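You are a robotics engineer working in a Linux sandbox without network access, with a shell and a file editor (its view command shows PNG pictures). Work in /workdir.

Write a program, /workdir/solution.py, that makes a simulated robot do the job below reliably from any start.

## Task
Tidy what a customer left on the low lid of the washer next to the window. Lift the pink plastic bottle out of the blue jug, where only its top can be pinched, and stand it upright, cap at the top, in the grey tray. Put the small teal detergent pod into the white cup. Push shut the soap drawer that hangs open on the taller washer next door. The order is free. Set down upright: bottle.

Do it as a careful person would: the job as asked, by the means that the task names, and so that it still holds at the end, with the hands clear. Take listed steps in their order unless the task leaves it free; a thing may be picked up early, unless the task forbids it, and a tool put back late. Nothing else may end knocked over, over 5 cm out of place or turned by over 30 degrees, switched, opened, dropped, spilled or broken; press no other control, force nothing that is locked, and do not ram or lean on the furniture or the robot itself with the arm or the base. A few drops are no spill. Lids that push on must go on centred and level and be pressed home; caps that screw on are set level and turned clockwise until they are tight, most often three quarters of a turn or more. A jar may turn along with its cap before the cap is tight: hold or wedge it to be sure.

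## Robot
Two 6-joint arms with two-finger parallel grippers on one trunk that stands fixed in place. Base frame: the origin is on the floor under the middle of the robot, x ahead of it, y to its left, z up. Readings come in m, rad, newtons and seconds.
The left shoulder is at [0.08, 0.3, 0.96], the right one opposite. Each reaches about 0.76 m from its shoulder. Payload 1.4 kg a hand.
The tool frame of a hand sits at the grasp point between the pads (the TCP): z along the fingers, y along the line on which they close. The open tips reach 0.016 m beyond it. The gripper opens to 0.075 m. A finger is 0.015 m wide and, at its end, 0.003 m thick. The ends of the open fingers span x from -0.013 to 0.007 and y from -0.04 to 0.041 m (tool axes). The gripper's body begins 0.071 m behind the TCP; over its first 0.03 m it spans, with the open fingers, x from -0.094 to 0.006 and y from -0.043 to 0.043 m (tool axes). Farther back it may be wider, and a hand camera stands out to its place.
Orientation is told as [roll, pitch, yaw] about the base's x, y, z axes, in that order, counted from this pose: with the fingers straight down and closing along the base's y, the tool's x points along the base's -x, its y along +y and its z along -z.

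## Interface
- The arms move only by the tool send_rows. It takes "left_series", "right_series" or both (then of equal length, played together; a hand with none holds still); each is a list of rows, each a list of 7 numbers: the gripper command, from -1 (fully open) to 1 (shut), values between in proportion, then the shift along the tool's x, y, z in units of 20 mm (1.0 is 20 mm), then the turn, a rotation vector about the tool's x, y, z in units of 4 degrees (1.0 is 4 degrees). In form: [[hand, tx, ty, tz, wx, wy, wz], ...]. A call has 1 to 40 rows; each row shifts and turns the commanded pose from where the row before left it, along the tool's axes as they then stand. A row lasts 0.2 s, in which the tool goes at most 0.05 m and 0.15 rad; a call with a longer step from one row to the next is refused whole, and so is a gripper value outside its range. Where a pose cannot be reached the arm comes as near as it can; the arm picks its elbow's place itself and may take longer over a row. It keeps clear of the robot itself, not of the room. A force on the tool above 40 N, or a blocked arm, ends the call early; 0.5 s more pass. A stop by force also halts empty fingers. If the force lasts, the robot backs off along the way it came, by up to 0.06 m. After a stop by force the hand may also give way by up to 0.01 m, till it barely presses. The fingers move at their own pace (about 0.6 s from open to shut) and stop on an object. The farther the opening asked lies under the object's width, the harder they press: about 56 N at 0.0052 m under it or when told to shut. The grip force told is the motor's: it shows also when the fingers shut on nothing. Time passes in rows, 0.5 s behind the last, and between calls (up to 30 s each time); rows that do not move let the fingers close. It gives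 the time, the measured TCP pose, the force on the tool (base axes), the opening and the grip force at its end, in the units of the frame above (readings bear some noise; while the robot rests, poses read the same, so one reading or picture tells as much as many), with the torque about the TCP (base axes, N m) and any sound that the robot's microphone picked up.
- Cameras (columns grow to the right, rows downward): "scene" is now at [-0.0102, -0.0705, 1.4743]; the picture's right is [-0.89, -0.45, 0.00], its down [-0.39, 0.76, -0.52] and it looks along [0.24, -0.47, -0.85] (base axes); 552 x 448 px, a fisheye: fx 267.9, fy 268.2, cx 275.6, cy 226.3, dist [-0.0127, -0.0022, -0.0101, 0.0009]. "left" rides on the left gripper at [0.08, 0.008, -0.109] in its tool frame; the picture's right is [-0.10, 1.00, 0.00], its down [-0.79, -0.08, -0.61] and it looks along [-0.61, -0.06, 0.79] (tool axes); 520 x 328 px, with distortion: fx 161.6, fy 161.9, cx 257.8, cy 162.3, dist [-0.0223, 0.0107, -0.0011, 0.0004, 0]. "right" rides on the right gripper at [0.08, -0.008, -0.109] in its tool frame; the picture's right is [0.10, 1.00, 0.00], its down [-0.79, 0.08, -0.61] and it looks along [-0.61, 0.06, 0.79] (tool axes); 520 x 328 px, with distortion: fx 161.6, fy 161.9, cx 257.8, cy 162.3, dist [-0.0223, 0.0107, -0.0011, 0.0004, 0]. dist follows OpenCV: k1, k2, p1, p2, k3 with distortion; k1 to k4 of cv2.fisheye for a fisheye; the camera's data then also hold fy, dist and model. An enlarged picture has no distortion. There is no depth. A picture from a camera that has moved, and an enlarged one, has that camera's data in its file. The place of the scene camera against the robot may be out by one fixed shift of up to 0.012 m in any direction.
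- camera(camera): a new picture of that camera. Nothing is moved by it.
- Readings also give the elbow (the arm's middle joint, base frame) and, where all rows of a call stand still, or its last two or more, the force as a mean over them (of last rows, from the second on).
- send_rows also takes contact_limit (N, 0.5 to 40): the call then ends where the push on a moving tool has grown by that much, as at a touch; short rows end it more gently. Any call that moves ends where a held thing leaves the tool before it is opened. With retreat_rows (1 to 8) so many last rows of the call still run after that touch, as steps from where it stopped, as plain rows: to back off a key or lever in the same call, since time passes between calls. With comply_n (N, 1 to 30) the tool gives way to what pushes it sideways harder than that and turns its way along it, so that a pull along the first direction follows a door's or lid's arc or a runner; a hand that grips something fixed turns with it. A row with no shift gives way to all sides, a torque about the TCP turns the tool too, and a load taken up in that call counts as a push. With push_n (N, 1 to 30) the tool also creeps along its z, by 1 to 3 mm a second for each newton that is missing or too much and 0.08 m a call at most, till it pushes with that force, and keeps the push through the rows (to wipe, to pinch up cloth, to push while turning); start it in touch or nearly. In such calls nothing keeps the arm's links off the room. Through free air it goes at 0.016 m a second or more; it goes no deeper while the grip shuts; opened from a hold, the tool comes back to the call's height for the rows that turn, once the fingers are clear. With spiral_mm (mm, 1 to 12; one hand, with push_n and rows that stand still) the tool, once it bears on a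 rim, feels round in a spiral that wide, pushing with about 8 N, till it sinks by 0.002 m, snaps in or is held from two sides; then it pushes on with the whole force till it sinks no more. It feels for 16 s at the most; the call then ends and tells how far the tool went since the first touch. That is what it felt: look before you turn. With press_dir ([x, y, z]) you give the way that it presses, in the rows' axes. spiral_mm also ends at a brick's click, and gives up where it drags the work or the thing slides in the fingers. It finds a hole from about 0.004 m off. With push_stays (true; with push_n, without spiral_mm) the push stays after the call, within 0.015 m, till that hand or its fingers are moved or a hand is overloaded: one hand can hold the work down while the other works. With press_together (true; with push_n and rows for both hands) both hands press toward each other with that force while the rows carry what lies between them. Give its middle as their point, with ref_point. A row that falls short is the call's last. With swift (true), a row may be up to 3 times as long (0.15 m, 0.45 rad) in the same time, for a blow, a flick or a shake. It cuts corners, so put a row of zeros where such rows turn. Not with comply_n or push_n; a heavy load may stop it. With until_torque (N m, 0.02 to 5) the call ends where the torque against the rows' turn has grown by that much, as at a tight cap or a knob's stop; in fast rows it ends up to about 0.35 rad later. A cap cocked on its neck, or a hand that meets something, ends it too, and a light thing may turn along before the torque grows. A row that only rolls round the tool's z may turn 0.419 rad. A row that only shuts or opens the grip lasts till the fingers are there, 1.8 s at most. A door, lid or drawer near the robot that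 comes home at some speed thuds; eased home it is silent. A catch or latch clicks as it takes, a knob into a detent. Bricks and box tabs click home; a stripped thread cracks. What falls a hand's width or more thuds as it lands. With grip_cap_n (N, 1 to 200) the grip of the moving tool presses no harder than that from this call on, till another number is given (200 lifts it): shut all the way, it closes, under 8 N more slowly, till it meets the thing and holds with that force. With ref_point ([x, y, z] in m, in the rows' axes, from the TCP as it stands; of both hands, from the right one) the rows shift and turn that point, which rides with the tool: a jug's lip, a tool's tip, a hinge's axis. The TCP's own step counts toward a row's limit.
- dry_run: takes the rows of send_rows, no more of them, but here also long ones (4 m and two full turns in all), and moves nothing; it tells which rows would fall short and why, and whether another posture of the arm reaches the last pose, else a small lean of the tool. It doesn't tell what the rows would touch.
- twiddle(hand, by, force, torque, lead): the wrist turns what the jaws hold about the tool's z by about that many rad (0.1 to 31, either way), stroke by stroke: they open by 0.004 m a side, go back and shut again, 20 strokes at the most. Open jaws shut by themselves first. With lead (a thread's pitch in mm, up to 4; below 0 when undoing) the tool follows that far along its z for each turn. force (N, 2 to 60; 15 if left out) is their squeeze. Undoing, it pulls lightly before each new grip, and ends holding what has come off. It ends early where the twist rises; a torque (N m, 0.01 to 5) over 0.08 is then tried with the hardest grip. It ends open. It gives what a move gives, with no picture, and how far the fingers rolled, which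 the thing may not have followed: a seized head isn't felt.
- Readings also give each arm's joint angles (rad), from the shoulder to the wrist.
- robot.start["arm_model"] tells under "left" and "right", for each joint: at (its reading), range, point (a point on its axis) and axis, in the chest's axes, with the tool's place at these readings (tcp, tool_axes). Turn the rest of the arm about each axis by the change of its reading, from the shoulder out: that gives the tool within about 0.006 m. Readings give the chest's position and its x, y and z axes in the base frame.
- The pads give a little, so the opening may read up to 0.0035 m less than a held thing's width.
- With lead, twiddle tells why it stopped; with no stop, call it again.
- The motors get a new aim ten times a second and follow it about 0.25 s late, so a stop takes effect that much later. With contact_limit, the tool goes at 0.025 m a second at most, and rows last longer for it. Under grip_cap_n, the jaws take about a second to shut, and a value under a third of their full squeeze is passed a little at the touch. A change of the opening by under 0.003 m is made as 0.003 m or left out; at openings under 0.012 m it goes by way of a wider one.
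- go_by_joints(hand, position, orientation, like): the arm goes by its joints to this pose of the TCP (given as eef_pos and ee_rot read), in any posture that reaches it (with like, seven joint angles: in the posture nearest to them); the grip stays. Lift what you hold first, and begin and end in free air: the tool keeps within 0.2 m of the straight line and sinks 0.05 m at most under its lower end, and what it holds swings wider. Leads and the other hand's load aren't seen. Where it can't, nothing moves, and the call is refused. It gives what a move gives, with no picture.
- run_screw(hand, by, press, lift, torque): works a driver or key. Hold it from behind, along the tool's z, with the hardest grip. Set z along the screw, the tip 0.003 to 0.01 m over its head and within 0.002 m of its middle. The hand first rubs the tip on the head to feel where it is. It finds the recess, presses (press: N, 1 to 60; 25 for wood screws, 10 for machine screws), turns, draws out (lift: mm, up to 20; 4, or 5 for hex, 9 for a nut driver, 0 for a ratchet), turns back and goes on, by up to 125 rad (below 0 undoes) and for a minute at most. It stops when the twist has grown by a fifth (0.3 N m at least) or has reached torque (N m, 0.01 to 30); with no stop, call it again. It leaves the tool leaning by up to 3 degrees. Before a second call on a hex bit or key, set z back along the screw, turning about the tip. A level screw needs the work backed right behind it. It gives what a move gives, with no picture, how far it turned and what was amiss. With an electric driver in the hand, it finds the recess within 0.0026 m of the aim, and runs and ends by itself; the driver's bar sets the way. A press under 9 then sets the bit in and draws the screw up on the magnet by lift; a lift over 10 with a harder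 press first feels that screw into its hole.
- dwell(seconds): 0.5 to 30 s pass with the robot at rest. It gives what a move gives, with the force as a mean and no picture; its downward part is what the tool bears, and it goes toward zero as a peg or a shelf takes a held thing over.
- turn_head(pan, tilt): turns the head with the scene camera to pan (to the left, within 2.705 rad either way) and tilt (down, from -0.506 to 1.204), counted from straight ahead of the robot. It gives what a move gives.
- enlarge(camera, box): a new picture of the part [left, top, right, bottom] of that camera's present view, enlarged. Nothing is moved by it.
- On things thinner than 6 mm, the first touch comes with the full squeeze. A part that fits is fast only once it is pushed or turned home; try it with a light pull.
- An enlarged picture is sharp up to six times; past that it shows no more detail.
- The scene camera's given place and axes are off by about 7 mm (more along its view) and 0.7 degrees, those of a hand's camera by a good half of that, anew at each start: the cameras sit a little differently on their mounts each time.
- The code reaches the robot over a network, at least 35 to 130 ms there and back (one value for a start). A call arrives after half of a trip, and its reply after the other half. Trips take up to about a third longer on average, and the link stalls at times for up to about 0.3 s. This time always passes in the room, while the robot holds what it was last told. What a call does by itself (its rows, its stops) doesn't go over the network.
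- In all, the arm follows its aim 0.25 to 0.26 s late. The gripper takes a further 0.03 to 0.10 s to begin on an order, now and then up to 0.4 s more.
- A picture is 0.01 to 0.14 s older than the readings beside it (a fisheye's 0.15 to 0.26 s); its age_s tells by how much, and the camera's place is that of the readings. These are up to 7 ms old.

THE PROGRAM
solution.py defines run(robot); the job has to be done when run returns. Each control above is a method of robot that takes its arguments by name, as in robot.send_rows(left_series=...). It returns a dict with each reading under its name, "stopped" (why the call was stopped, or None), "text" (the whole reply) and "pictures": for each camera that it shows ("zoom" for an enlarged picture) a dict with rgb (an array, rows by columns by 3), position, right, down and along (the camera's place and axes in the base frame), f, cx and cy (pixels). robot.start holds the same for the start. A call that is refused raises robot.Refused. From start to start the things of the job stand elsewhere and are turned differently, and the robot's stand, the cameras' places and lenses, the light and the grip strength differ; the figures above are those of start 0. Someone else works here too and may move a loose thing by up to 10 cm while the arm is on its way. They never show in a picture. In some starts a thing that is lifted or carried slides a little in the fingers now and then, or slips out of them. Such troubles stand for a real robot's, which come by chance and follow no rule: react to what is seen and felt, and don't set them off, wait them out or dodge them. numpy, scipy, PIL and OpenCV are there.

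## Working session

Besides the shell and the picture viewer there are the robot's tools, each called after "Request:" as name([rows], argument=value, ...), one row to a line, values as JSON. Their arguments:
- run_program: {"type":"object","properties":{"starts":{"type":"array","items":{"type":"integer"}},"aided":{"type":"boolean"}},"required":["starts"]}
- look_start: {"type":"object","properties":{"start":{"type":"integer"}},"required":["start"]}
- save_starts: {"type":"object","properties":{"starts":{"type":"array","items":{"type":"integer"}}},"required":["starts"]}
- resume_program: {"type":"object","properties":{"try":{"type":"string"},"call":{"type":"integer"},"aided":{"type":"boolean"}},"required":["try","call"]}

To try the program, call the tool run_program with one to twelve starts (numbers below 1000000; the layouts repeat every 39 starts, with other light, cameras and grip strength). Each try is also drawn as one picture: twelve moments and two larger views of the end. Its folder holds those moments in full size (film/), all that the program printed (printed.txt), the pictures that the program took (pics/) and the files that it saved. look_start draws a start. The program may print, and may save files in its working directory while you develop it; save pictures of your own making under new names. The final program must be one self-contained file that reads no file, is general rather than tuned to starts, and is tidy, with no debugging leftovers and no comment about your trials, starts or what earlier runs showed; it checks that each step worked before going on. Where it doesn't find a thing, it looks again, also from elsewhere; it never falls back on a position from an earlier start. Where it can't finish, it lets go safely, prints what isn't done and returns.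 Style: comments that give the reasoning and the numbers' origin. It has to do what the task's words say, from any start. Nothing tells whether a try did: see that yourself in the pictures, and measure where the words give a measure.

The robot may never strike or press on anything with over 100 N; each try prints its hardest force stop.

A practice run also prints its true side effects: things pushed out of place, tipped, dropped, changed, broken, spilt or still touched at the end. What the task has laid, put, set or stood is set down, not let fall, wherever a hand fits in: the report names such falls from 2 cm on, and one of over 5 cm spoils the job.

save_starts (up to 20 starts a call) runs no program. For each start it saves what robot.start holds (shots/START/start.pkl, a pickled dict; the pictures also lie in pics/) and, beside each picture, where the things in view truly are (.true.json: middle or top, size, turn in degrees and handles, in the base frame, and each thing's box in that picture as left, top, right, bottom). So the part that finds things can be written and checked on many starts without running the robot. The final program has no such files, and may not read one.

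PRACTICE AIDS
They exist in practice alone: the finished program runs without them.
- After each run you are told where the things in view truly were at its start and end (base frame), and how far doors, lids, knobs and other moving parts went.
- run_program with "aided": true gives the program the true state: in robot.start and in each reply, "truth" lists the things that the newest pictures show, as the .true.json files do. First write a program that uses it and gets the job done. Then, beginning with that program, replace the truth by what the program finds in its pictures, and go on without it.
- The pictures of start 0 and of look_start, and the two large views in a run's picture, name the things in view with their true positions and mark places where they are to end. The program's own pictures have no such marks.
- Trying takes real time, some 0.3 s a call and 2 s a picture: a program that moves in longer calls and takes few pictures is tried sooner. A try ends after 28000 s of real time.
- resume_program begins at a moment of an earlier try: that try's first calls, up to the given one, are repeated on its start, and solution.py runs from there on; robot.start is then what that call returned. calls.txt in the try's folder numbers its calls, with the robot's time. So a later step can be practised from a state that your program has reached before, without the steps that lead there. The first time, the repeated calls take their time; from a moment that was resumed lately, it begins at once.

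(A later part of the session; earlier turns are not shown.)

```bash
cd /workdir; mkdir -p dev; cat > dev/table.py <<'E'
import json,pickle,glob,numpy as np,re
for s in range(39):
    try: d=pickle.load(open(f'shots/{s}/start.pkl','rb'))
    except Exception as e: continue
    T={}
    for c in ('scene','left','right'):
        for t in json.load(open(f'shots/{s}/pics/000_{c}.true.json'))['things']: T[t['name']]=t
    f=lambda n:(str(T[n]['centre'])+' y%d'%T[n].get('yaw',0)) if n in T else '-'
    dr=T.get('washer 3 soap drawer')
    print(s,'R',d['right_eef_pos'],'L',d['left_eef_pos'],d['head pan, tilt'])
    print('   bottle',f('opened softener bottle'),'jug',f('wringer drip jug'),'tray',f('counter catch tray'),'pod',f('detergent pod'),'cup',f('dosing cup'))
    if dr: print('   drawer',dr['handles'],dr['axis'],dr['now'], 'door',T.get('washer 4 door',{}).get('centre'))
    print('   ',[ (n[:6],T[n]['size']) for n in T if 'size' in T[n]])
E
python3 dev/table.py
```

```text
0 R [0.3974, -0.3016, 0.8842] L [0.3965, 0.3033, 0.8856] [-1.101, 1.019]
   bottle [0.379, -0.652, 1.008] y-129 jug [0.379, -0.652, 0.97] y-129 tray [0.481, -0.464, 0.935] y-80 pod [0.282, -0.766, 0.914] y-93 cup [0.189, -0.81, 0.948] y-132
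   drawer [[0.488, -0.117, 0.81]] [-0.77, 0.63, 0.0] 0.1 door [0.324, -0.525, 0.572]
    [('opened', [0.068, 0.068, 0.198]), ('counte', [0.15, 0.19, 0.06]), ('deterg', [0.043, 0.043, 0.019]), ('dosing', [0.062, 0.06, 0.085]), ('wringe', [0.096, 0.094, 0.13]), ('lid', [0.036, 0.036, 0.022])]
1 R [0.1598, -0.5379, 0.8835] L [0.3975, 0.3004, 0.8858] [-0.789, 0.74]
   bottle [0.429, -0.603, 1.008] y-131 jug [0.429, -0.603, 0.97] y-131 tray [0.58, -0.476, 0.935] y-156 pod - cup [0.261, -0.68, 0.948] y46
   drawer [[0.531, -0.102, 0.81]] [-0.75, 0.66, 0.0] 0.1 door [0.352, -0.503, 0.572]
    [('opened', [0.068, 0.068, 0.198]), ('counte', [0.15, 0.19, 0.06]), ('dosing', [0.062, 0.06, 0.085]), ('wringe', [0.096, 0.094, 0.13]), ('lid', [0.036, 0.036, 0.022])]
2 R [0.3969, -0.3026, 0.8841] L [0.3931, 0.2993, 0.8918] [-0.433, 1.045]
   bottle [0.688, -0.144, 1.008] y-87 jug [0.688, -0.144, 0.97] y-87 tray [0.633, 0.095, 0.935] y-77 pod [0.689, -0.291, 0.914] y57 cup [0.605, -0.396, 0.948] y-33
   drawer [[0.412, 0.296, 0.81]] [-1.0, -0.05, 0.0] 0.1 door [0.563, -0.117, 0.572]
    [('opened', [0.068, 0.068, 0.198]), ('counte', [0.15, 0.19, 0.06]), ('deterg', [0.043, 0.043, 0.019]), ('dosing', [0.062, 0.06, 0.085]), ('wringe', [0.096, 0.094, 0.13]), ('lid', [0.036, 0.036, 0.022])]
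3 R [0.3971, -0.302, 0.8842] L [0.3982, 0.2986, 0.8858] [-0.368, 1.038]
   bottle [0.689, -0.265, 1.008] y-97 jug [0.689, -0.265, 0.97] y-97 tray [0.665, -0.033, 0.935] y-92 pod [0.663, -0.383, 0.914] y-177 cup [0.697, -0.5, 0.948] y-28
   drawer [[0.489, 0.209, 0.81]] [-0.99, 0.12, 0.0] 0.1 door [0.57, -0.223, 0.572]
    [('opened', [0.068, 0.068, 0.198]), ('counte', [0.15, 0.19, 0.06]), ('deterg', [0.043, 0.043, 0.019]), ('dosing', [0.062, 0.06, 0.085]), ('wringe', [0.096, 0.094, 0.13]), ('lid', [0.036, 0.036, 0.022])]
4 R [0.3972, -0.2996, 0.8842] L [0.3963, 0.301, 0.8848] [0.248, 0.564]
   bottle [0.683, -0.226, 1.008] y-91 jug [0.683, -0.226, 0.97] y-91 tray [0.725, -0.028, 0.935] y144 pod [0.694, -0.337, 0.914] y52 cup [0.578, -0.312, 0.948] y107
   drawer [[0.436, 0.267, 0.81]] [-1.0, 0.02, 0.0] 0.1 door [0.561, -0.154, 0.572]
    [('opened', [0.068, 0.068, 0.198]), ('counte', [0.15, 0.19, 0.06]), ('deterg', [0.043, 0.043, 0.019]), ('dosing', [0.062, 0.06, 0.085]), ('wringe', [0.096, 0.094, 0.13]), ('lid', [0.036, 0.036, 0.022])]
5 R [0.3967, -0.2986, 0.884] L [0.3969, 0.3012, 0.885] [0.286, 0.618]
   bottle [0.72, -0.093, 1.008] y-90 jug [0.72, -0.093, 0.97] y-90 tray [0.698, 0.069, 0.935] y-100 pod [0.627, -0.078, 0.914] y-161 cup [0.672, -0.281, 0.948] y112
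   drawer [[0.428, 0.244, 0.81]] [-1.0, 0.0, 0.0] 0.1 door [0.56, -0.175, 0.572]
    [('opened', [0.068, 0.068, 0.198]), ('counte', [0.15, 0.19, 0.06]), ('deterg', [0.043, 0.043, 0.019]), ('dosing', [0.062, 0.06, 0.085]), ('wringe', [0.096, 0.094, 0.13]), ('lid', [0.036, 0.036, 0.022])]
6 R [0.3985, -0.2993, 0.8844] L [0.3965, 0.2974, 0.8853] [-0.089, 0.536]
   bottle [0.667, -0.147, 1.008] y-92 jug [0.667, -0.147, 0.97] y-92 tray [0.66, 0.067, 0.935] y-92 pod [0.57, -0.099, 0.914] y3 cup [0.638, -0.323, 0.948] y63
   drawer [[0.426, 0.264, 0.81]] [-1.0, 0.03, 0.0] 0.1 door [0.543, -0.16, 0.572]
    [('opened', [0.068, 0.068, 0.198]), ('counte', [0.15, 0.19, 0.06]), ('deterg', [0.043, 0.043, 0.019]), ('dosing', [0.062, 0.06, 0.085]), ('wringe', [0.096, 0.094, 0.13]), ('lid', [0.036, 0.036, 0.022])]
7 R [0.3972, -0.3004, 0.8845] L [0.3987, 0.2995, 0.8856] [-0.162, 0.932]
   bottle [0.741, -0.057, 1.008] y-87 jug [0.741, -0.057, 0.97] y-87 tray [0.692, 0.121, 0.935] y-93 pod [0.614, -0.03, 0.914] y145 cup [0.732, -0.184, 0.948] y42
   drawer [[0.402, 0.261, 0.81]] [-1.0, -0.06, 0.0] 0.1 door [0.558, -0.15, 0.572]
    [('opened', [0.068, 0.068, 0.198]), ('counte', [0.15, 0.19, 0.06]), ('deterg', [0.043, 0.043, 0.019]), ('dosing', [0.062, 0.06, 0.085]), ('wringe', [0.096, 0.094, 0.13])]
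8 R [0.3964, -0.3026, 0.8844] L [0.3968, 0.2991, 0.8857] [-0.391, 1.182]
   bottle [0.689, -0.235, 1.008] y-96 jug [0.689, -0.235, 0.97] y-96 tray [0.66, -0.033, 0.935] y-99 pod [0.691, -0.386, 0.914] y32 cup [0.576, -0.399, 0.948] y-34
   drawer [[0.475, 0.162, 0.81]] [-0.99, 0.11, 0.0] 0.1 door [0.562, -0.269, 0.572]
    [('opened', [0.068, 0.068, 0.198]), ('counte', [0.15, 0.19, 0.06]), ('deterg', [0.043, 0.043, 0.019]), ('dosing', [0.062, 0.06, 0.085]), ('wringe', [0.096, 0.094, 0.13])]
9 R [0.3993, -0.2995, 0.8863] L [0.3994, 0.3028, 0.8862] [-0.202, 0.469]
   bottle [0.706, -0.13, 1.008] y-92 jug [0.706, -0.13, 0.97] y-92 tray [0.675, 0.064, 0.935] y-114 pod [0.611, -0.241, 0.914] y-65 cup [0.754, -0.371, 0.948] y172
   drawer [[0.465, 0.25, 0.81]] [-1.0, 0.04, 0.0] 0.1 door [0.581, -0.174, 0.572]
    [('opened', [0.068, 0.068, 0.198]), ('counte', [0.15, 0.19, 0.06]), ('deterg', [0.043, 0.043, 0.019]), ('dosing', [0.062, 0.06, 0.085]), ('wringe', [0.096, 0.094, 0.13])]
10 R [0.3959, -0.3009, 0.8845] L [0.3977, 0.2996, 0.8857] [-0.204, 0.585]
   bottle [0.67, -0.226, 1.008] y-94 jug [0.67, -0.226, 0.97] y-94 tray [0.727, -0.038, 0.935] y180 pod [0.571, -0.294, 0.914] y122 cup [0.694, -0.46, 0.948] y-151
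   drawer [[0.442, 0.197, 0.81]] [-1.0, 0.06, 0.0] 0.1 door [0.547, -0.23, 0.572]
    [('opened', [0.068, 0.068, 0.198]), ('counte', [0.15, 0.19, 0.06]), ('deterg', [0.043, 0.043, 0.019]), ('dosing', [0.062, 0.06, 0.085]), ('wringe', [0.096, 0.094, 0.13]), ('lid', [0.036, 0.036, 0.022])]
11 R [0.3963, -0.3006, 0.8842] L [0.3976, 0.3029, 0.8854] [0.307, 0.817]
   bottle [0.688, -0.144, 1.008] y-86 jug [0.688, -0.144, 0.97] y-86 tray [0.714, 0.061, 0.935] y23 pod [0.719, -0.255, 0.914] y178 cup [0.711, -0.334, 0.948] y159
   drawer [[0.404, 0.268, 0.81]] [-1.0, -0.07, 0.0] 0.1 door [0.565, -0.142, 0.572]
    [('opened', [0.068, 0.068, 0.198]), ('counte', [0.15, 0.19, 0.06]), ('deterg', [0.043, 0.043, 0.019]), ('dosing', [0.062, 0.06, 0.085]), ('wringe', [0.096, 0.094, 0.13]), ('lid', [0.036, 0.036, 0.022])]
12 R [0.3971, -0.3011, 0.884] L [0.3966, 0.3008, 0.8852] [0.202, 0.817]
   bottle [0.672, -0.115, 1.008] y-91 jug [0.672, -0.115, 0.97] y-91 tray [0.742, 0.103, 0.935] y174 pod [0.688, -0.214, 0.914] y54 cup [0.602, -0.434, 0.948] y-4
   drawer [[0.424, 0.29, 0.81]] [-1.0, 0.02, 0.0] 0.1 door [0.548, -0.132, 0.572]
    [('opened', [0.068, 0.068, 0.198]), ('counte', [0.15, 0.19, 0.06]), ('deterg', [0.043, 0.043, 0.019]), ('dosing', [0.062, 0.06, 0.085]), ('wringe', [0.096, 0.094, 0.13]), ('lid', [0.036, 0.036, 0.022])]
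13 R [0.3982, -0.3, 0.8852] L [0.3972, 0.2998, 0.8871] [-0.25, 0.545]
   bottle [0.687, -0.116, 1.008] y-90 jug [0.687, -0.116, 0.97] y-90 tray [0.704, 0.079, 0.935] y-23 pod [0.6, -0.189, 0.914] y-23 cup [0.693, -0.394, 0.948] y34
   drawer [[0.432, 0.281, 0.81]] [-1.0, 0.0, 0.0] 0.1 door [0.564, -0.138, 0.572]
    [('opened', [0.068, 0.068, 0.198]), ('counte', [0.15, 0.19, 0.06]), ('deterg', [0.043, 0.043, 0.019]), ('dosing', [0.062, 0.06, 0.085]), ('wringe', [0.096, 0.094, 0.13]), ('lid', [0.036, 0.036, 0.022])]
14 R [0.3976, -0.3004, 0.8846] L [0.3971, 0.3005, 0.8855] [-0.017, 1.141]
   bottle [0.676, -0.202, 1.008] y-89 jug [0.676, -0.202, 0.97] y-89 tray [0.73, 0.072, 0.935] y174 pod - cup [0.59, -0.379, 0.948] y84
   drawer [[0.41, 0.273, 0.81]] [-1.0, -0.02, 0.0] 0.1 door [0.552, -0.143, 0.572]
    [('opened', [0.068, 0.068, 0.198]), ('counte', [0.15, 0.19, 0.06]), ('dosing', [0.062, 0.06, 0.085]), ('wringe', [0.096, 0.094, 0.13]), ('lid', [0.036, 0.036, 0.022])]
15 R [0.3982, -0.3, 0.8846] L [0.3974, 0.2996, 0.8854] [-0.326, 0.869]
   bottle [0.664, -0.164, 1.008] y-90 jug [0.664, -0.164, 0.97] y-90 tray [0.633, 0.09, 0.935] y64 pod [0.597, -0.273, 0.914] y151 cup [0.66, -0.439, 0.948] y-87
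   drawer [[0.408, 0.27, 0.81]] [-1.0, 0.0, 0.0] 0.1 door [0.541, -0.148, 0.572]
    [('opened', [0.068, 0.068, 0.198]), ('counte', [0.15, 0.19, 0.06]), ('deterg', [0.043, 0.043, 0.019]), ('dosing', [0.062, 0.06, 0.085]), ('wringe', [0.096, 0.094, 0.13]), ('lid', [0.036, 0.036, 0.022])]
16 R [0.1602, -0.5397, 0.8832] L [0.3974, 0.3025, 0.8846] [-0.904, 1.15]
   bottle [0.523, -0.517, 1.008] y-129 jug [0.523, -0.517, 0.97] y-129 tray [0.672, -0.318, 0.935] y-104 pod [0.486, -0.637, 0.914] y-98 cup [0.303, -0.665, 0.948] y-119
   drawer [[0.617, 0.002, 0.81]] [-0.78, 0.63, 0.0] 0.1 door None
    [('opened', [0.068, 0.068, 0.198]), ('counte', [0.15, 0.19, 0.06]), ('deterg', [0.043, 0.043, 0.019]), ('dosing', [0.062, 0.06, 0.085]), ('wringe', [0.096, 0.094, 0.13]), ('lid', [0.036, 0.036, 0.022])]
17 R [0.3975, -0.3008, 0.8842] L [0.3944, 0.3006, 0.8938] [-0.079, 1.176]
   bottle [0.717, -0.245, 1.008] y-86 jug [0.717, -0.245, 0.97] y-86 tray [0.702, -0.042, 0.935] y-36 pod [0.664, -0.338, 0.914] y22 cup [0.676, -0.449, 0.948] y-53
   drawer [[0.426, 0.241, 0.81]] [-1.0, -0.07, 0.0] 0.1 door [0.588, -0.168, 0.572]
    [('opened', [0.068, 0.068, 0.198]), ('counte', [0.15, 0.19, 0.06]), ('deterg', [0.043, 0.043, 0.019]), ('dosing', [0.062, 0.06, 0.085]), ('wringe', [0.096, 0.094, 0.13]), ('lid', [0.036, 0.036, 0.022])]
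18 R [0.3969, -0.3008, 0.8839] L [0.3975, 0.3003, 0.8854] [0.04, 0.787]
   bottle [0.721, -0.16, 1.008] y-88 jug [0.721, -0.16, 0.97] y-88 tray [0.747, 0.082, 0.935] y27 pod [0.62, -0.287, 0.914] y-172 cup [0.722, -0.328, 0.948] y159
   drawer [[0.446, 0.288, 0.81]] [-1.0, -0.04, 0.0] 0.1 door [0.596, -0.126, 0.572]
    [('opened', [0.068, 0.068, 0.198]), ('counte', [0.15, 0.19, 0.06]), ('deterg', [0.043, 0.043, 0.019]), ('dosing', [0.062, 0.06, 0.085]), ('wringe', [0.096, 0.094, 0.13]), ('lid', [0.036, 0.036, 0.022])]
19 R [0.3969, -0.2997, 0.8841] L [0.3936, 0.2981, 0.8875] [0.014, 0.606]
   bottle [0.686, -0.02, 1.008] y-88 jug [0.686, -0.02, 0.97] y-88 tray [0.655, 0.125, 0.935] y-83 pod [0.592, -0.018, 0.914] y124 cup [0.678, -0.148, 0.948] y70
   drawer [[0.42, 0.278, 0.81]] [-1.0, -0.04, 0.0] 0.1 door [0.567, -0.136, 0.572]
    [('opened', [0.068, 0.068, 0.198]), ('counte', [0.15, 0.19, 0.06]), ('deterg', [0.043, 0.043, 0.019]), ('dosing', [0.062, 0.06, 0.085]), ('wringe', [0.096, 0.094, 0.13])]
20 R [0.3973, -0.3028, 0.8843] L [0.3069, 0.3026, 0.8851] [0.068, 0.965]
   bottle [0.673, -0.044, 1.008] y-85 jug [0.673, -0.044, 0.97] y-85 tray [0.616, 0.114, 0.935] y-72 pod [0.572, -0.159, 0.914] y81 cup [0.709, -0.172, 0.948] y167
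   drawer [[0.383, 0.313, 0.81]] [-1.0, -0.09, 0.0] 0.1 door [0.553, -0.092, 0.572]
    [('opened', [0.068, 0.068, 0.198]), ('counte', [0.15, 0.19, 0.06]), ('deterg', [0.043, 0.043, 0.019]), ('dosing', [0.062, 0.06, 0.085]), ('wringe', [0.096, 0.094, 0.13]), ('lid', [0.036, 0.036, 0.022])]
21 R [0.3964, -0.3026, 0.8843] L [0.394, 0.3012, 0.8906] [-0.344, 0.941]
   bottle [0.707, -0.13, 1.008] y-86 jug [0.707, -0.13, 0.97] y-86 tray [0.697, 0.126, 0.935] y32 pod [0.688, -0.219, 0.914] y-64 cup [0.64, -0.342, 0.948] y-68
   drawer [[0.42, 0.303, 0.81]] [-1.0, -0.07, 0.0] 0.1 door [0.582, -0.106, 0.572]
    [('opened', [0.068, 0.068, 0.198]), ('counte', [0.15, 0.19, 0.06]), ('deterg', [0.043, 0.043, 0.019]), ('dosing', [0.062, 0.06, 0.085]), ('wringe', [0.096, 0.094, 0.13]), ('lid', [0.036, 0.036, 0.022])]
22 R [0.3988, -0.2995, 0.8855] L [0.3968, 0.3004, 0.8867] [-0.365, 0.82]
   bottle [0.756, -0.194, 1.008] y-89 jug [0.756, -0.194, 0.97] y-89 tray [0.739, -0.024, 0.935] y-98 pod [0.646, -0.346, 0.914] y-66 cup [0.776, -0.379, 0.948] y-112
   drawer [[0.495, 0.312, 0.81]] [-1.0, -0.01, 0.0] 0.1 door [0.632, -0.106, 0.572]
    [('opened', [0.068, 0.068, 0.198]), ('counte', [0.15, 0.19, 0.06]), ('deterg', [0.043, 0.043, 0.019]), ('dosing', [0.062, 0.06, 0.085]), ('wringe', [0.096, 0.094, 0.13]), ('lid', [0.036, 0.036, 0.022])]
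23 R [0.1602, -0.5388, 0.8842] L [0.3966, 0.3029, 0.8858] [-0.782, 0.609]
   bottle [0.394, -0.648, 1.008] y-128 jug [0.394, -0.648, 0.97] y-128 tray [0.535, -0.446, 0.935] y102 pod [0.304, -0.687, 0.914] y132 cup [0.27, -0.757, 0.948] y-143
   drawer [[0.525, -0.071, 0.81]] [-0.78, 0.62, 0.0] 0.1 door [0.368, -0.482, 0.572]
    [('opened', [0.068, 0.068, 0.198]), ('counte', [0.15, 0.19, 0.06]), ('deterg', [0.043, 0.043, 0.019]), ('dosing', [0.062, 0.06, 0.085]), ('wringe', [0.096, 0.094, 0.13]), ('lid', [0.036, 0.036, 0.022])]
24 R [0.159, -0.5395, 0.8848] L [0.3971, 0.3032, 0.8864] [-1.009, 0.848]
   bottle [0.469, -0.553, 1.008] y-132 jug [0.469, -0.552, 0.97] y-132 tray [0.573, -0.379, 0.935] y170 pod [0.367, -0.541, 0.914] y50 cup [0.322, -0.717, 0.948] y-21
   drawer [[0.547, -0.083, 0.81]] [-0.75, 0.67, 0.0] 0.1 door [0.366, -0.483, 0.572]
    [('opened', [0.068, 0.068, 0.198]), ('counte', [0.15, 0.19, 0.06]), ('deterg', [0.043, 0.043, 0.019]), ('dosing', [0.062, 0.06, 0.085]), ('wringe', [0.096, 0.094, 0.13]), ('lid', [0.036, 0.036, 0.022])]
25 R [0.3973, -0.2962, 0.8832] L [0.3939, 0.2975, 0.8885] [0.367, 0.969]
   bottle [0.688, -0.18, 1.008] y-94 jug [0.688, -0.18, 0.97] y-94 tray [0.686, 0.03, 0.935] y105 pod [0.595, -0.234, 0.914] y18 cup [0.687, -0.292, 0.948] y58
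   drawer [[0.462, 0.26, 0.81]] [-1.0, 0.07, 0.0] 0.1 door [0.566, -0.167, 0.572]
    [('opened', [0.068, 0.068, 0.198]), ('counte', [0.15, 0.19, 0.06]), ('deterg', [0.043, 0.043, 0.019]), ('dosing', [0.062, 0.06, 0.085]), ('wringe', [0.096, 0.094, 0.13]), ('lid', [0.036, 0.036, 0.022])]
26 R [0.3968, -0.2988, 0.8839] L [0.3976, 0.3011, 0.8856] [-0.007, 1.169]
   bottle [0.701, -0.158, 1.008] y-84 jug [0.701, -0.158, 0.97] y-84 tray [0.721, 0.038, 0.935] y-32 pod [0.592, -0.197, 0.914] y24 cup [0.697, -0.357, 0.948] y-177
   drawer [[0.396, 0.311, 0.81]] [-0.99, -0.1, 0.0] 0.1 door [0.57, -0.092, 0.572]
    [('opened', [0.068, 0.068, 0.198]), ('counte', [0.15, 0.19, 0.06]), ('deterg', [0.043, 0.043, 0.019]), ('dosing', [0.062, 0.06, 0.085]), ('wringe', [0.096, 0.094, 0.13]), ('lid', [0.036, 0.036, 0.022])]
27 R [0.3972, -0.3, 0.8842] L [0.3965, 0.3032, 0.8858] [-0.508, 1.157]
   bottle [0.657, -0.333, 1.008] y-96 jug [0.657, -0.333, 0.97] y-96 tray [0.629, -0.079, 0.935] y-162 pod [0.55, -0.439, 0.914] y67 cup [0.603, -0.545, 0.948] y-73
   drawer [[0.458, 0.196, 0.81]] [-0.99, 0.11, 0.0] 0.1 door [0.544, -0.236, 0.572]
    [('opened', [0.068, 0.068, 0.198]), ('counte', [0.15, 0.19, 0.06]), ('deterg', [0.043, 0.043, 0.019]), ('dosing', [0.062, 0.06, 0.085]), ('wringe', [0.096, 0.094, 0.13]), ('lid', [0.036, 0.036, 0.022])]
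28 R [0.3984, -0.2997, 0.8856] L [0.3995, 0.2996, 0.8869] [-0.298, 0.476]
   bottle [0.699, -0.238, 1.008] y-95 jug [0.699, -0.238, 0.97] y-95 tray [0.738, -0.062, 0.935] y113 pod [0.655, -0.346, 0.914] y179 cup [0.735, -0.413, 0.948] y-126
   drawer [[0.481, 0.201, 0.81]] [-1.0, 0.09, 0.0] 0.1 door [0.576, -0.228, 0.572]
    [('opened', [0.068, 0.068, 0.198]), ('counte', [0.15, 0.19, 0.06]), ('deterg', [0.043, 0.043, 0.019]), ('dosing', [0.062, 0.06, 0.085]), ('wringe', [0.096, 0.094, 0.13]), ('lid', [0.036, 0.036, 0.022])]
29 R [0.3968, -0.2976, 0.8839] L [0.3952, 0.3032, 0.8884] [-0.499, 0.808]
   bottle [0.657, -0.319, 1.008] y-96 jug [0.657, -0.319, 0.97] y-96 tray [0.671, -0.062, 0.935] y9 pod [0.537, -0.528, 0.914] y-172 cup [0.69, -0.507, 0.948] y-68
   drawer [[0.448, 0.163, 0.81]] [-1.0, 0.1, 0.0] 0.1 door None
    [('opened', [0.068, 0.068, 0.198]), ('counte', [0.15, 0.19, 0.06]), ('deterg', [0.043, 0.043, 0.019]), ('dosing', [0.062, 0.06, 0.085]), ('wringe', [0.096, 0.094, 0.13]), ('lid', [0.036, 0.036, 0.022])]
30 R [0.3995, -0.2995, 0.8857] L [0.3964, 0.2999, 0.8863] [0.154, 1.164]
   bottle [0.654, -0.315, 1.008] y-94 jug [0.654, -0.315, 0.97] y-94 tray [0.633, -0.069, 0.935] y-72 pod - cup [0.577, -0.419, 0.948] y138
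   drawer [[0.438, 0.198, 0.81]] [-1.0, 0.08, 0.0] 0.1 door [0.537, -0.23, 0.572]
    [('opened', [0.068, 0.068, 0.198]), ('counte', [0.15, 0.19, 0.06]), ('dosing', [0.062, 0.06, 0.085]), ('wringe', [0.096, 0.094, 0.13]), ('lid', [0.036, 0.036, 0.022])]
31 R [0.3969, -0.2985, 0.8844] L [0.398, 0.3033, 0.8856] [-0.209, 0.531]
   bottle [0.725, -0.126, 1.008] y-91 jug [0.725, -0.126, 0.97] y-91 tray [0.744, 0.081, 0.935] y172 pod - cup [0.725, -0.379, 0.948] y-24
   drawer [[0.48, 0.271, 0.81]] [-1.0, 0.02, 0.0] 0.1 door [0.602, -0.151, 0.572]
    [('opened', [0.068, 0.068, 0.198]), ('counte', [0.15, 0.19, 0.06]), ('dosing', [0.062, 0.06, 0.085]), ('wringe', [0.096, 0.094, 0.13]), ('lid', [0.036, 0.036, 0.022])]
32 R [0.3965, -0.3012, 0.8843] L [0.3977, 0.3011, 0.8843] [0.295, 0.925]
   bottle [0.739, -0.209, 1.008] y-90 jug [0.739, -0.209, 0.97] y-90 tray [0.747, -0.036, 0.935] y9 pod [0.634, -0.37, 0.914] y44 cup [0.743, -0.344, 0.948] y-143
   drawer [[0.483, 0.224, 0.81]] [-1.0, 0.0, 0.0] 0.1 door [0.616, -0.195, 0.572]
    [('opened', [0.068, 0.068, 0.198]), ('counte', [0.15, 0.19, 0.06]), ('deterg', [0.043, 0.043, 0.019]), ('dosing', [0.062, 0.06, 0.085]), ('wringe', [0.096, 0.094, 0.13]), ('lid', [0.036, 0.036, 0.022])]
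33 R [0.3971, -0.2985, 0.8842] L [0.398, 0.3031, 0.8854] [0.248, 0.71]
   bottle [0.76, 0.012, 1.008] y-84 jug - tray [0.706, 0.177, 0.935] y110 pod [0.615, -0.069, 0.914] y112 cup [0.659, -0.227, 0.948] y29
   drawer [[0.409, 0.311, 0.81]] [-0.99, -0.11, 0.0] 0.1 door [0.587, -0.091, 0.572]
    [('opened', [0.068, 0.068, 0.198]), ('counte', [0.15, 0.19, 0.06]), ('deterg', [0.043, 0.043, 0.019]), ('dosing', [0.062, 0.06, 0.085])]
34 R [0.3976, -0.2975, 0.884] L [0.3965, 0.2994, 0.885] [0.192, 1.121]
   bottle [0.642, -0.209, 1.008] y-97 jug [0.642, -0.209, 0.97] y-97 tray [0.628, 0.019, 0.935] y-3 pod [0.557, -0.189, 0.914] y-4 cup [0.594, -0.411, 0.948] y124
   drawer [[0.437, 0.226, 0.81]] [-0.99, 0.12, 0.0] 0.1 door [0.519, -0.206, 0.572]
    [('opened', [0.068, 0.068, 0.198]), ('counte', [0.15, 0.19, 0.06]), ('deterg', [0.043, 0.043, 0.019]), ('dosing', [0.062, 0.06, 0.085]), ('wringe', [0.096, 0.094, 0.13]), ('lid', [0.036, 0.036, 0.022])]
35 R [0.3977, -0.2986, 0.8845] L [0.3053, 0.3006, 0.8851] [0.316, 0.866]
   bottle [0.691, -0.132, 1.008] y-84 jug [0.691, -0.132, 0.97] y-84 tray [0.704, 0.108, 0.935] y13 pod [0.719, -0.217, 0.914] y-5 cup [0.702, -0.339, 0.948] y-83
   drawer [[0.388, 0.288, 0.81]] [-0.99, -0.11, 0.0] 0.1 door [0.565, -0.114, 0.572]
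    [('opened', [0.068, 0.068, 0.198]), ('counte', [0.15, 0.19, 0.06]), ('deterg', [0.043, 0.043, 0.019]), ('dosing', [0.062, 0.06, 0.085]), ('wringe', [0.096, 0.094, 0.13]), ('lid', [0.036, 0.036, 0.022])]
36 R [0.3967, -0.2982, 0.8845] L [0.3984, 0.3006, 0.8855] [-0.176, 0.497]
   bottle [0.72, -0.172, 1.008] y-86 jug [0.72, -0.172, 0.97] y-86 tray [0.679, 0.051, 0.935] y-43 pod [0.653, -0.283, 0.914] y130 cup [0.703, -0.415, 0.948] y139
   drawer [[0.436, 0.281, 0.81]] [-1.0, -0.06, 0.0] 0.1 door [0.593, -0.129, 0.572]
    [('opened', [0.068, 0.068, 0.198]), ('counte', [0.15, 0.19, 0.06]), ('deterg', [0.043, 0.043, 0.019]), ('dosing', [0.062, 0.06, 0.085]), ('wringe', [0.096, 0.094, 0.13]), ('lid', [0.036, 0.036, 0.022])]
37 R [0.3974, -0.3013, 0.887] L [0.3939, 0.3006, 0.8918] [0.089, 0.661]
   bottle [0.642, -0.128, 1.008] y-93 jug [0.642, -0.128, 0.97] y-93 tray [0.631, 0.049, 0.935] y-19 pod [0.648, -0.231, 0.914] y9 cup [0.667, -0.313, 0.948] y16
   drawer [[0.405, 0.262, 0.81]] [-1.0, 0.05, 0.0] 0.1 door [0.517, -0.163, 0.572]
    [('opened', [0.068, 0.068, 0.198]), ('counte', [0.15, 0.19, 0.06]), ('deterg', [0.043, 0.043, 0.019]), ('dosing', [0.062, 0.06, 0.085]), ('wringe', [0.096, 0.094, 0.13]), ('lid', [0.036, 0.036, 0.022])]
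38 R [0.3969, -0.3036, 0.8834] L [0.3963, 0.2999, 0.8849] [-0.422, 1.108]
   bottle [0.67, -0.218, 1.008] y-95 jug [0.67, -0.218, 0.97] y-95 tray [0.679, 0.022, 0.935] y-31 pod [0.624, -0.338, 0.914] y-26 cup [0.705, -0.366, 0.948] y-167
   drawer [[0.451, 0.235, 0.81]] [-1.0, 0.08, 0.0] 0.1 door [0.548, -0.194, 0.572]
    [('opened', [0.068, 0.068, 0.198]), ('counte', [0.15, 0.19, 0.06]), ('deterg', [0.043, 0.043, 0.019]), ('dosing', [0.062, 0.06, 0.085]), ('wringe', [0.096, 0.094, 0.13]), ('lid', [0.036, 0.036, 0.022])]
```

```bash
cd /workdir; cat > dev/mont.py <<'E'
import pickle,numpy as np,cv2,sys
def mont(ims,cols):
    h=max(i.shape[0] for i in ims);w=max(i.shape[1] for i in ims)
    rows=(len(ims)+cols-1)//cols
    M=np.zeros((rows*h,cols*w,3),np.uint8)
    for k,i in enumerate(ims):
        M[k//cols*h:k//cols*h+i.shape[0],k%cols*w:k%cols*w+i.shape[1]]=i
    return M
if __name__=='__main__':
    ims=[]
    for s in map(int,sys.argv[1:]):
        d=pickle.load(open(f'shots/{s}/start.pkl','rb'))
        im=d['pictures']['scene']['rgb'][:,:,::-1].copy()
        cv2.putText(im,str(s),(5,25),0,0.8,(0,255,255),2)
        ims.append(im)
    cv2.imwrite('dev/m.png',mont(ims,3))
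E
python3 dev/mont.py 2 3 7 13 16 20 22 29 33
```

```text
(no output)
```

View /workdir/dev/m.png

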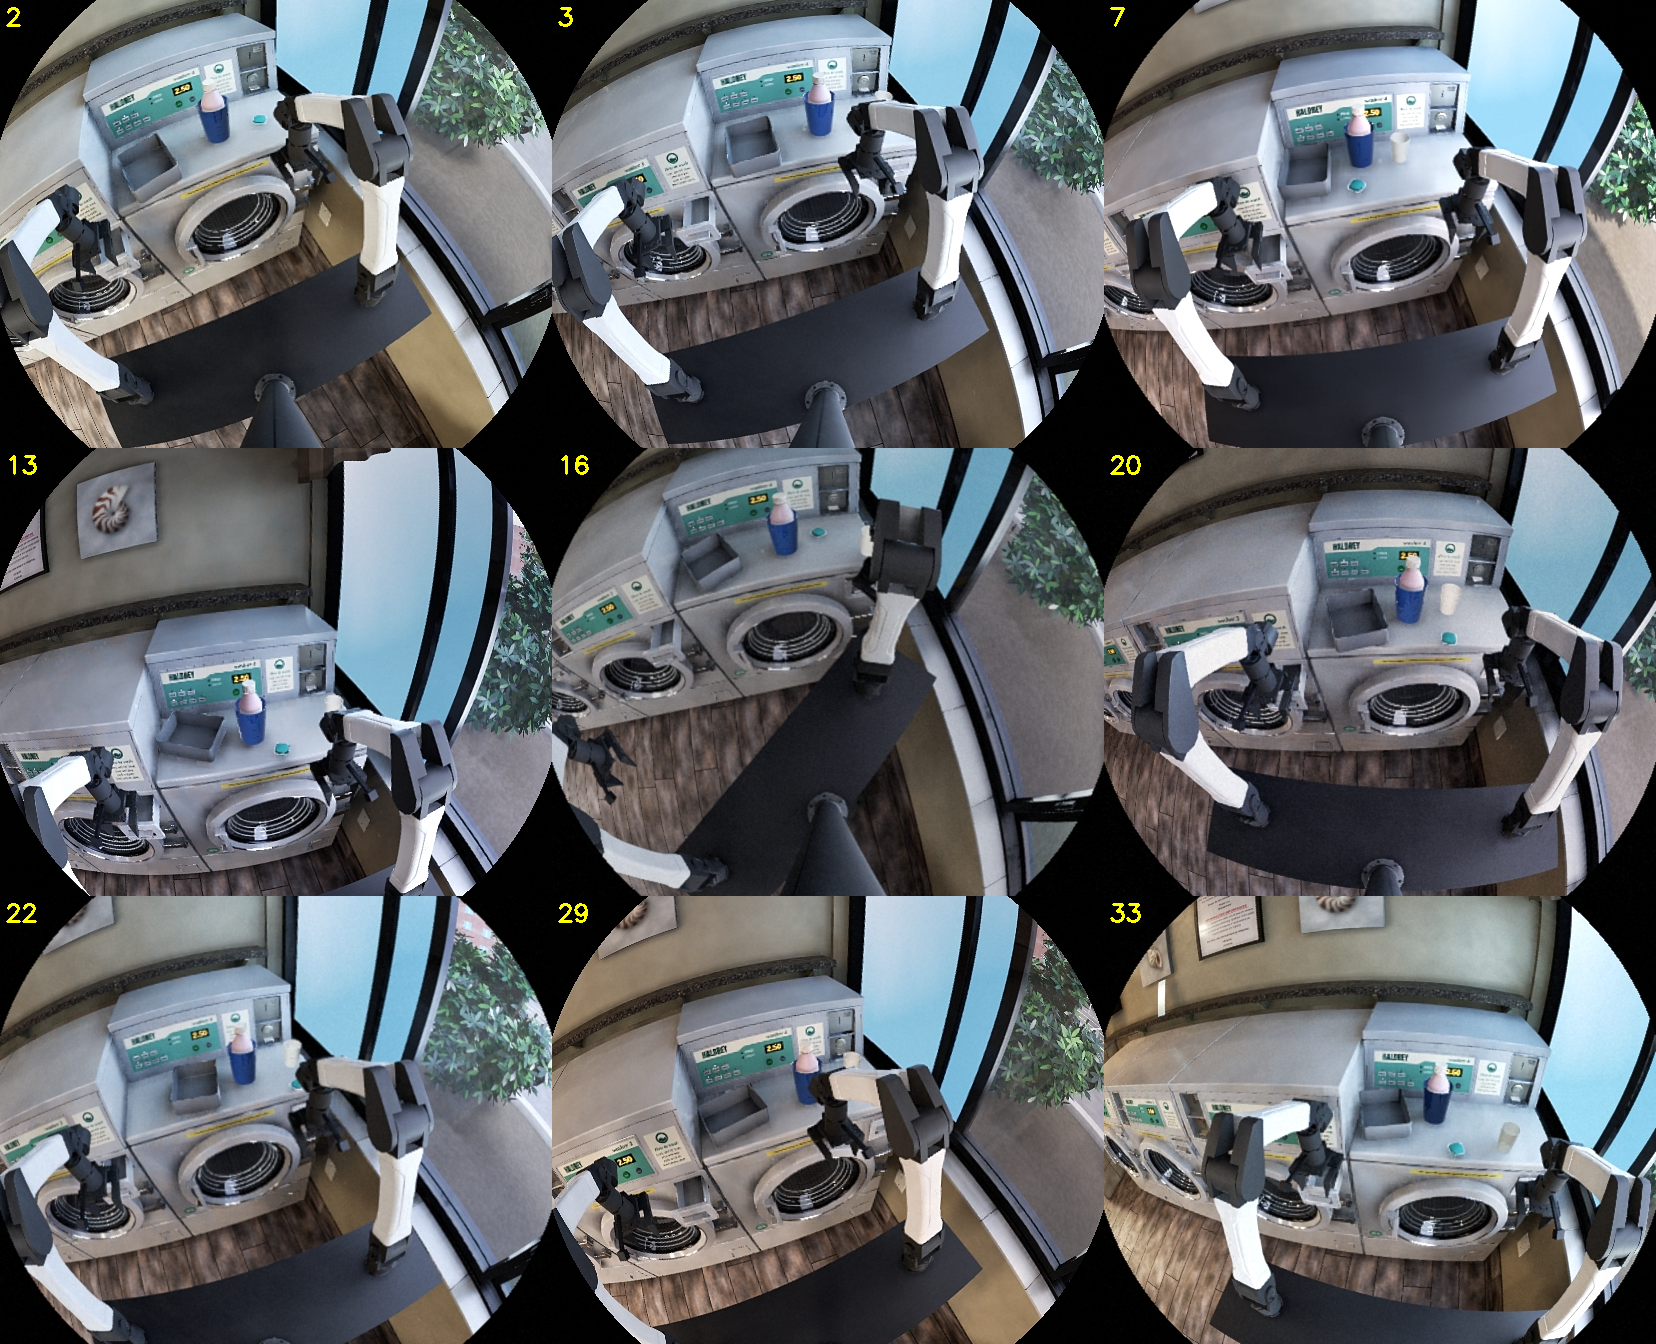

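```bash
cd /workdir; cat > dev/truth.py <<'E'
import json,pickle,glob,numpy as np
SH={'opened softener bottle':'bottle','counter catch tray':'tray','detergent pod':'pod','dosing cup':'cup','washer 3 soap drawer':'drawer','wringer drip jug':'jug','lid':'cap','washer 4 door':'door'}
def truth(s):
    T={}
    for c in ('scene','left','right'):
        for t in json.load(open(f'/workdir/shots/{s}/pics/000_{c}.true.json'))['things']: T[SH.get(t['name'],t['name'])]=t
    return T
def wframe(T):
    # origin: washer 4 door centre on the floor; u into the washer, v to the left
    yaw=None
    if 'door' in T and 'drawer' in T:
        d=np.array(T['door']['centre'][:2]); r=np.array(T['drawer']['centre'][:2])
        a=np.array(T['drawer']['axis'][:2]); yaw=np.arctan2(-a[1],-a[0])
        return d,yaw
    return None
if __name__=='__main__':
  for s in range(39):
    T=truth(s); w=wframe(T)
    if w is None: continue
    o,yaw=w; R=np.array([[np.cos(yaw),np.sin(yaw)],[-np.sin(yaw),np.cos(yaw)]])
    f=lambda p:np.round(R@(np.array(p[:2])-o),3)
    print(s,np.round(np.degrees(yaw)),'base',f([0,0]),*[f'{n} {f(T[n]["centre"])}' for n in('bottle','tray','pod','cup') if n in T],'h',f(T['drawer']['handles'][0]),T['drawer']['handles'][0][2], 'ty',np.round(T['tray']['yaw']-np.degrees(yaw)), 'jy',np.round(T['bottle']['yaw']-np.degrees(yaw)))
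    if s in(0,2,3):
        for n in T:
            if 'centre' in T[n]: print('    ',n,f(T[n]['centre']),T[n]['centre'][2])
E
python3 dev/truth.py
```

```text
0 -39.0 base [-0.583  0.201] bottle [ 0.123 -0.063] tray [0.083 0.147] pod [ 0.12  -0.213] cup [ 0.076 -0.306] h [-0.131  0.42 ] 0.81 ty -41.0 jy -90.0
     bottle [ 0.123 -0.063] 1.008
     tray [0.083 0.147] 0.935
     pod [ 0.12  -0.213] 0.914
     cup [ 0.076 -0.306] 0.948
     drawer [-0.05  0.42] 0.794
     washer 3 stop key [0.    0.548] 0.934
     jug [ 0.123 -0.063] 0.97
     washer 4 quick key [0.289 0.207] 0.964
     washer 4 gentle key [0.29  0.241] 0.964
     washer 4 rinse key [0.289 0.173] 0.964
     door [0. 0.] 0.572
     washer 3 start key [0.001 0.598] 0.934
     washer 4 cold key [0.294 0.207] 0.996
     washer 4 warm key [0.295 0.241] 0.996
     washer 4 hot key [0.295 0.275] 0.996
     cap [ 0.123 -0.063] 1.099
1 -41.0 base [-0.597  0.145] bottle [ 0.124 -0.024] tray [0.153 0.171] cup [ 0.049 -0.193] h [-0.131  0.419] 0.81 ty -115.0 jy -90.0
2 3.0 base [-0.556  0.145] bottle [ 0.123 -0.033] tray [0.08  0.208] pod [ 0.117 -0.18 ] cup [ 0.028 -0.281] h [-0.13  0.42] 0.81 ty -80.0 jy -90.0
     bottle [ 0.123 -0.033] 1.008
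     tray [0.08  0.208] 0.935
     pod [ 0.117 -0.18 ] 0.914
     cup [ 0.028 -0.281] 0.948
     drawer [-0.049  0.42 ] 0.794
     washer 3 stop key [0.003 0.547] 0.934
     washer 3 start key [0.003 0.597] 0.934
     washer 4 soap drawer [ 0.049 -0.271] 0.794
     jug [ 0.123 -0.033] 0.97
     cap [ 0.123 -0.033] 1.099
     door [0. 0.] 0.572
     washer 3 door [0.003 0.69 ] 0.572
3 -7.0 base [-0.593  0.153] bottle [ 0.123 -0.027] tray [0.071 0.2  ] pod [ 0.112 -0.148] cup [ 0.159 -0.26 ] h [-0.132  0.419] 0.81 ty -85.0 jy -90.0
     bottle [ 0.123 -0.027] 1.008
     tray [0.071 0.2  ] 0.935
     pod [ 0.112 -0.148] 0.914
     cup [ 0.159 -0.26 ] 0.948
     drawer [-0.051  0.42 ] 0.794
     washer 3 stop key [0.    0.548] 0.934
     washer 3 start key [0.    0.597] 0.934
     washer 4 soap drawer [ 0.049 -0.27 ] 0.794
     jug [ 0.123 -0.027] 0.97
     washer 3 rinse key [-0.001  0.722] 0.927
     washer 3 quick key [-0.001  0.756] 0.927
     washer 3 cold key [0.004 0.757] 0.959
     cap [ 0.123 -0.027] 1.099
     door [0. 0.] 0.572
     washer 3 gentle key [-0.001  0.791] 0.927
     washer 3 warm key [0.004 0.79 ] 0.959
4 -1.0 base [-0.564  0.143] bottle [ 0.123 -0.07 ] tray [0.161 0.129] pod [ 0.137 -0.18 ] cup [ 0.02  -0.158] h [-0.133  0.418] 0.81 ty 145.0 jy -90.0
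5 -0.0 base [-0.56   0.175] bottle [0.16  0.082] tray [0.138 0.244] pod [0.067 0.097] cup [ 0.112 -0.106] h [-0.132  0.419] 0.81 ty -100.0 jy -90.0
6 -2.0 base [-0.548  0.144] bottle [0.124 0.017] tray [0.11 0.23] pod [0.025 0.062] cup [ 0.1  -0.16] h [-0.13  0.42] 0.81 ty -90.0 jy -90.0
7 3.0 base [-0.548  0.183] bottle [0.188 0.082] tray [0.15  0.262] pod [0.063 0.116] cup [ 0.172 -0.044] h [-0.131  0.42 ] 0.81 ty -96.0 jy -90.0
8 -6.0 base [-0.588  0.205] bottle [0.122 0.048] tray [0.071 0.245] pod [ 0.141 -0.102] cup [ 0.028 -0.128] h [-0.134  0.419] 0.81 ty -93.0 jy -90.0
9 -2.0 base [-0.587  0.151] bottle [0.123 0.049] tray [0.084 0.242] pod [ 0.033 -0.066] cup [ 0.181 -0.19 ] h [-0.133  0.419] 0.81 ty -112.0 jy -90.0
10 -3.0 base [-0.56   0.197] bottle [0.123 0.011] tray [0.168 0.202] pod [ 0.028 -0.062] cup [ 0.161 -0.221] h [-0.13  0.42] 0.81 ty 183.0 jy -91.0
11 4.0 base [-0.554  0.181] bottle [ 0.123 -0.011] tray [0.163 0.192] pod [ 0.146 -0.123] cup [ 0.132 -0.202] h [-0.132  0.42 ] 0.81 ty 19.0 jy -90.0
12 -1.0 base [-0.551  0.121] bottle [0.124 0.019] tray [0.189 0.239] pod [ 0.142 -0.079] cup [ 0.06  -0.301] h [-0.132  0.419] 0.81 ty 175.0 jy -90.0
13 -0.0 base [-0.564  0.138] bottle [0.123 0.022] tray [0.14  0.217] pod [ 0.036 -0.051] cup [ 0.129 -0.256] h [-0.132  0.419] 0.81 ty -23.0 jy -90.0
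14 1.0 base [-0.549  0.154] bottle [ 0.123 -0.061] tray [0.182 0.211] cup [ 0.033 -0.237] h [-0.134  0.419] 0.81 ty 173.0 jy -90.0
15 -0.0 base [-0.541  0.148] bottle [ 0.123 -0.016] tray [0.092 0.238] pod [ 0.056 -0.125] cup [ 0.119 -0.291] h [-0.133  0.418] 0.81 ty 64.0 jy -90.0
17 4.0 base [-0.575  0.209] bottle [ 0.123 -0.086] tray [0.123 0.118] pod [ 0.064 -0.175] cup [ 0.068 -0.286] h [-0.133  0.419] 0.81 ty -40.0 jy -90.0
18 2.0 base [-0.59  0.15] bottle [ 0.124 -0.039] tray [0.159 0.202] pod [ 0.018 -0.162] cup [ 0.118 -0.207] h [-0.133  0.42 ] 0.81 ty 25.0 jy -90.0
19 2.0 base [-0.561  0.159] bottle [0.124 0.111] tray [0.098 0.257] pod [0.03  0.117] cup [ 0.11  -0.016] h [-0.13  0.42] 0.81 ty -85.0 jy -90.0
20 5.0 base [-0.543  0.141] bottle [0.124 0.037] tray [0.081 0.2  ] pod [ 0.013 -0.068] cup [ 0.148 -0.094] h [-0.133  0.419] 0.81 ty -77.0 jy -90.0
21 4.0 base [-0.573  0.146] bottle [ 0.123 -0.033] tray [0.131 0.223] pod [ 0.098 -0.12 ] cup [ 0.041 -0.239] h [-0.133  0.419] 0.81 ty 28.0 jy -90.0
22 1.0 base [-0.631  0.112] bottle [ 0.123 -0.089] tray [0.108 0.081] pod [ 0.012 -0.24 ] cup [ 0.141 -0.274] h [-0.133  0.419] 0.81 ty -99.0 jy -90.0
23 -38.0 base [-0.588  0.148] bottle [ 0.124 -0.114] tray [0.108 0.132] pod [ 0.077 -0.2  ] cup [ 0.094 -0.276] h [-0.133  0.419] 0.81 ty 140.0 jy -90.0
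24 -42.0 base [-0.595  0.116] bottle [0.123 0.016] tray [0.085 0.215] pod [ 0.039 -0.043] cup [ 0.123 -0.204] h [-0.132  0.419] 0.81 ty 212.0 jy -90.0
25 -4.0 base [-0.576  0.127] bottle [ 0.123 -0.004] tray [0.106 0.205] pod [ 0.034 -0.065] cup [ 0.129 -0.116] h [-0.134  0.419] 0.81 ty 109.0 jy -90.0
26 6.0 base [-0.558  0.149] bottle [ 0.124 -0.079] tray [0.163 0.114] pod [ 0.011 -0.107] cup [ 0.1   -0.276] h [-0.133  0.418] 0.81 ty -38.0 jy -90.0
27 -6.0 base [-0.567  0.174] bottle [ 0.123 -0.084] tray [0.067 0.165] pod [ 0.028 -0.201] cup [ 0.093 -0.301] h [-0.133  0.42 ] 0.81 ty -156.0 jy -90.0
28 -5.0 base [-0.594  0.175] bottle [0.123 0.001] tray [0.146 0.18 ] pod [ 0.089 -0.11 ] cup [ 0.175 -0.17 ] h [-0.133  0.419] 0.81 ty 118.0 jy -90.0
30 -5.0 base [-0.554  0.186] bottle [ 0.123 -0.075] tray [0.083 0.168] cup [ 0.055 -0.185] h [-0.133  0.419] 0.81 ty -67.0 jy -89.0
31 -1.0 base [-0.605  0.139] bottle [0.122 0.027] tray [0.137 0.235] cup [ 0.128 -0.225] h [-0.13   0.419] 0.81 ty 173.0 jy -90.0
32 -0.0 base [-0.616  0.195] bottle [ 0.123 -0.014] tray [0.131 0.159] pod [ 0.018 -0.175] cup [ 0.127 -0.149] h [-0.133  0.419] 0.81 ty 9.0 jy -90.0
33 6.0 base [-0.573  0.155] bottle [0.183 0.083] tray [0.148 0.253] pod [0.03  0.019] cup [ 0.057 -0.143] h [-0.133  0.419] 0.81 ty 104.0 jy -90.0
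34 -7.0 base [-0.54   0.142] bottle [0.122 0.012] tray [0.081 0.236] pod [0.036 0.021] cup [ 0.099 -0.194] h [-0.133  0.419] 0.81 ty 4.0 jy -90.0
35 6.0 base [-0.549  0.176] bottle [ 0.123 -0.032] tray [0.163 0.205] pod [ 0.142 -0.119] cup [ 0.111 -0.239] h [-0.132  0.419] 0.81 ty 7.0 jy -90.0
36 3.0 base [-0.584  0.164] bottle [ 0.124 -0.051] tray [0.097 0.175] pod [ 0.051 -0.157] cup [ 0.093 -0.292] h [-0.132  0.419] 0.81 ty -46.0 jy -89.0
37 -3.0 base [-0.524  0.137] bottle [0.123 0.041] tray [0.103 0.217] pod [ 0.134 -0.061] cup [ 0.157 -0.142] h [-0.133  0.419] 0.81 ty -16.0 jy -90.0
38 -5.0 base [-0.562  0.15 ] bottle [ 0.124 -0.014] tray [0.113 0.226] pod [ 0.087 -0.137] cup [ 0.17  -0.159] h [-0.131  0.42 ] 0.81 ty -26.0 jy -90.0
```

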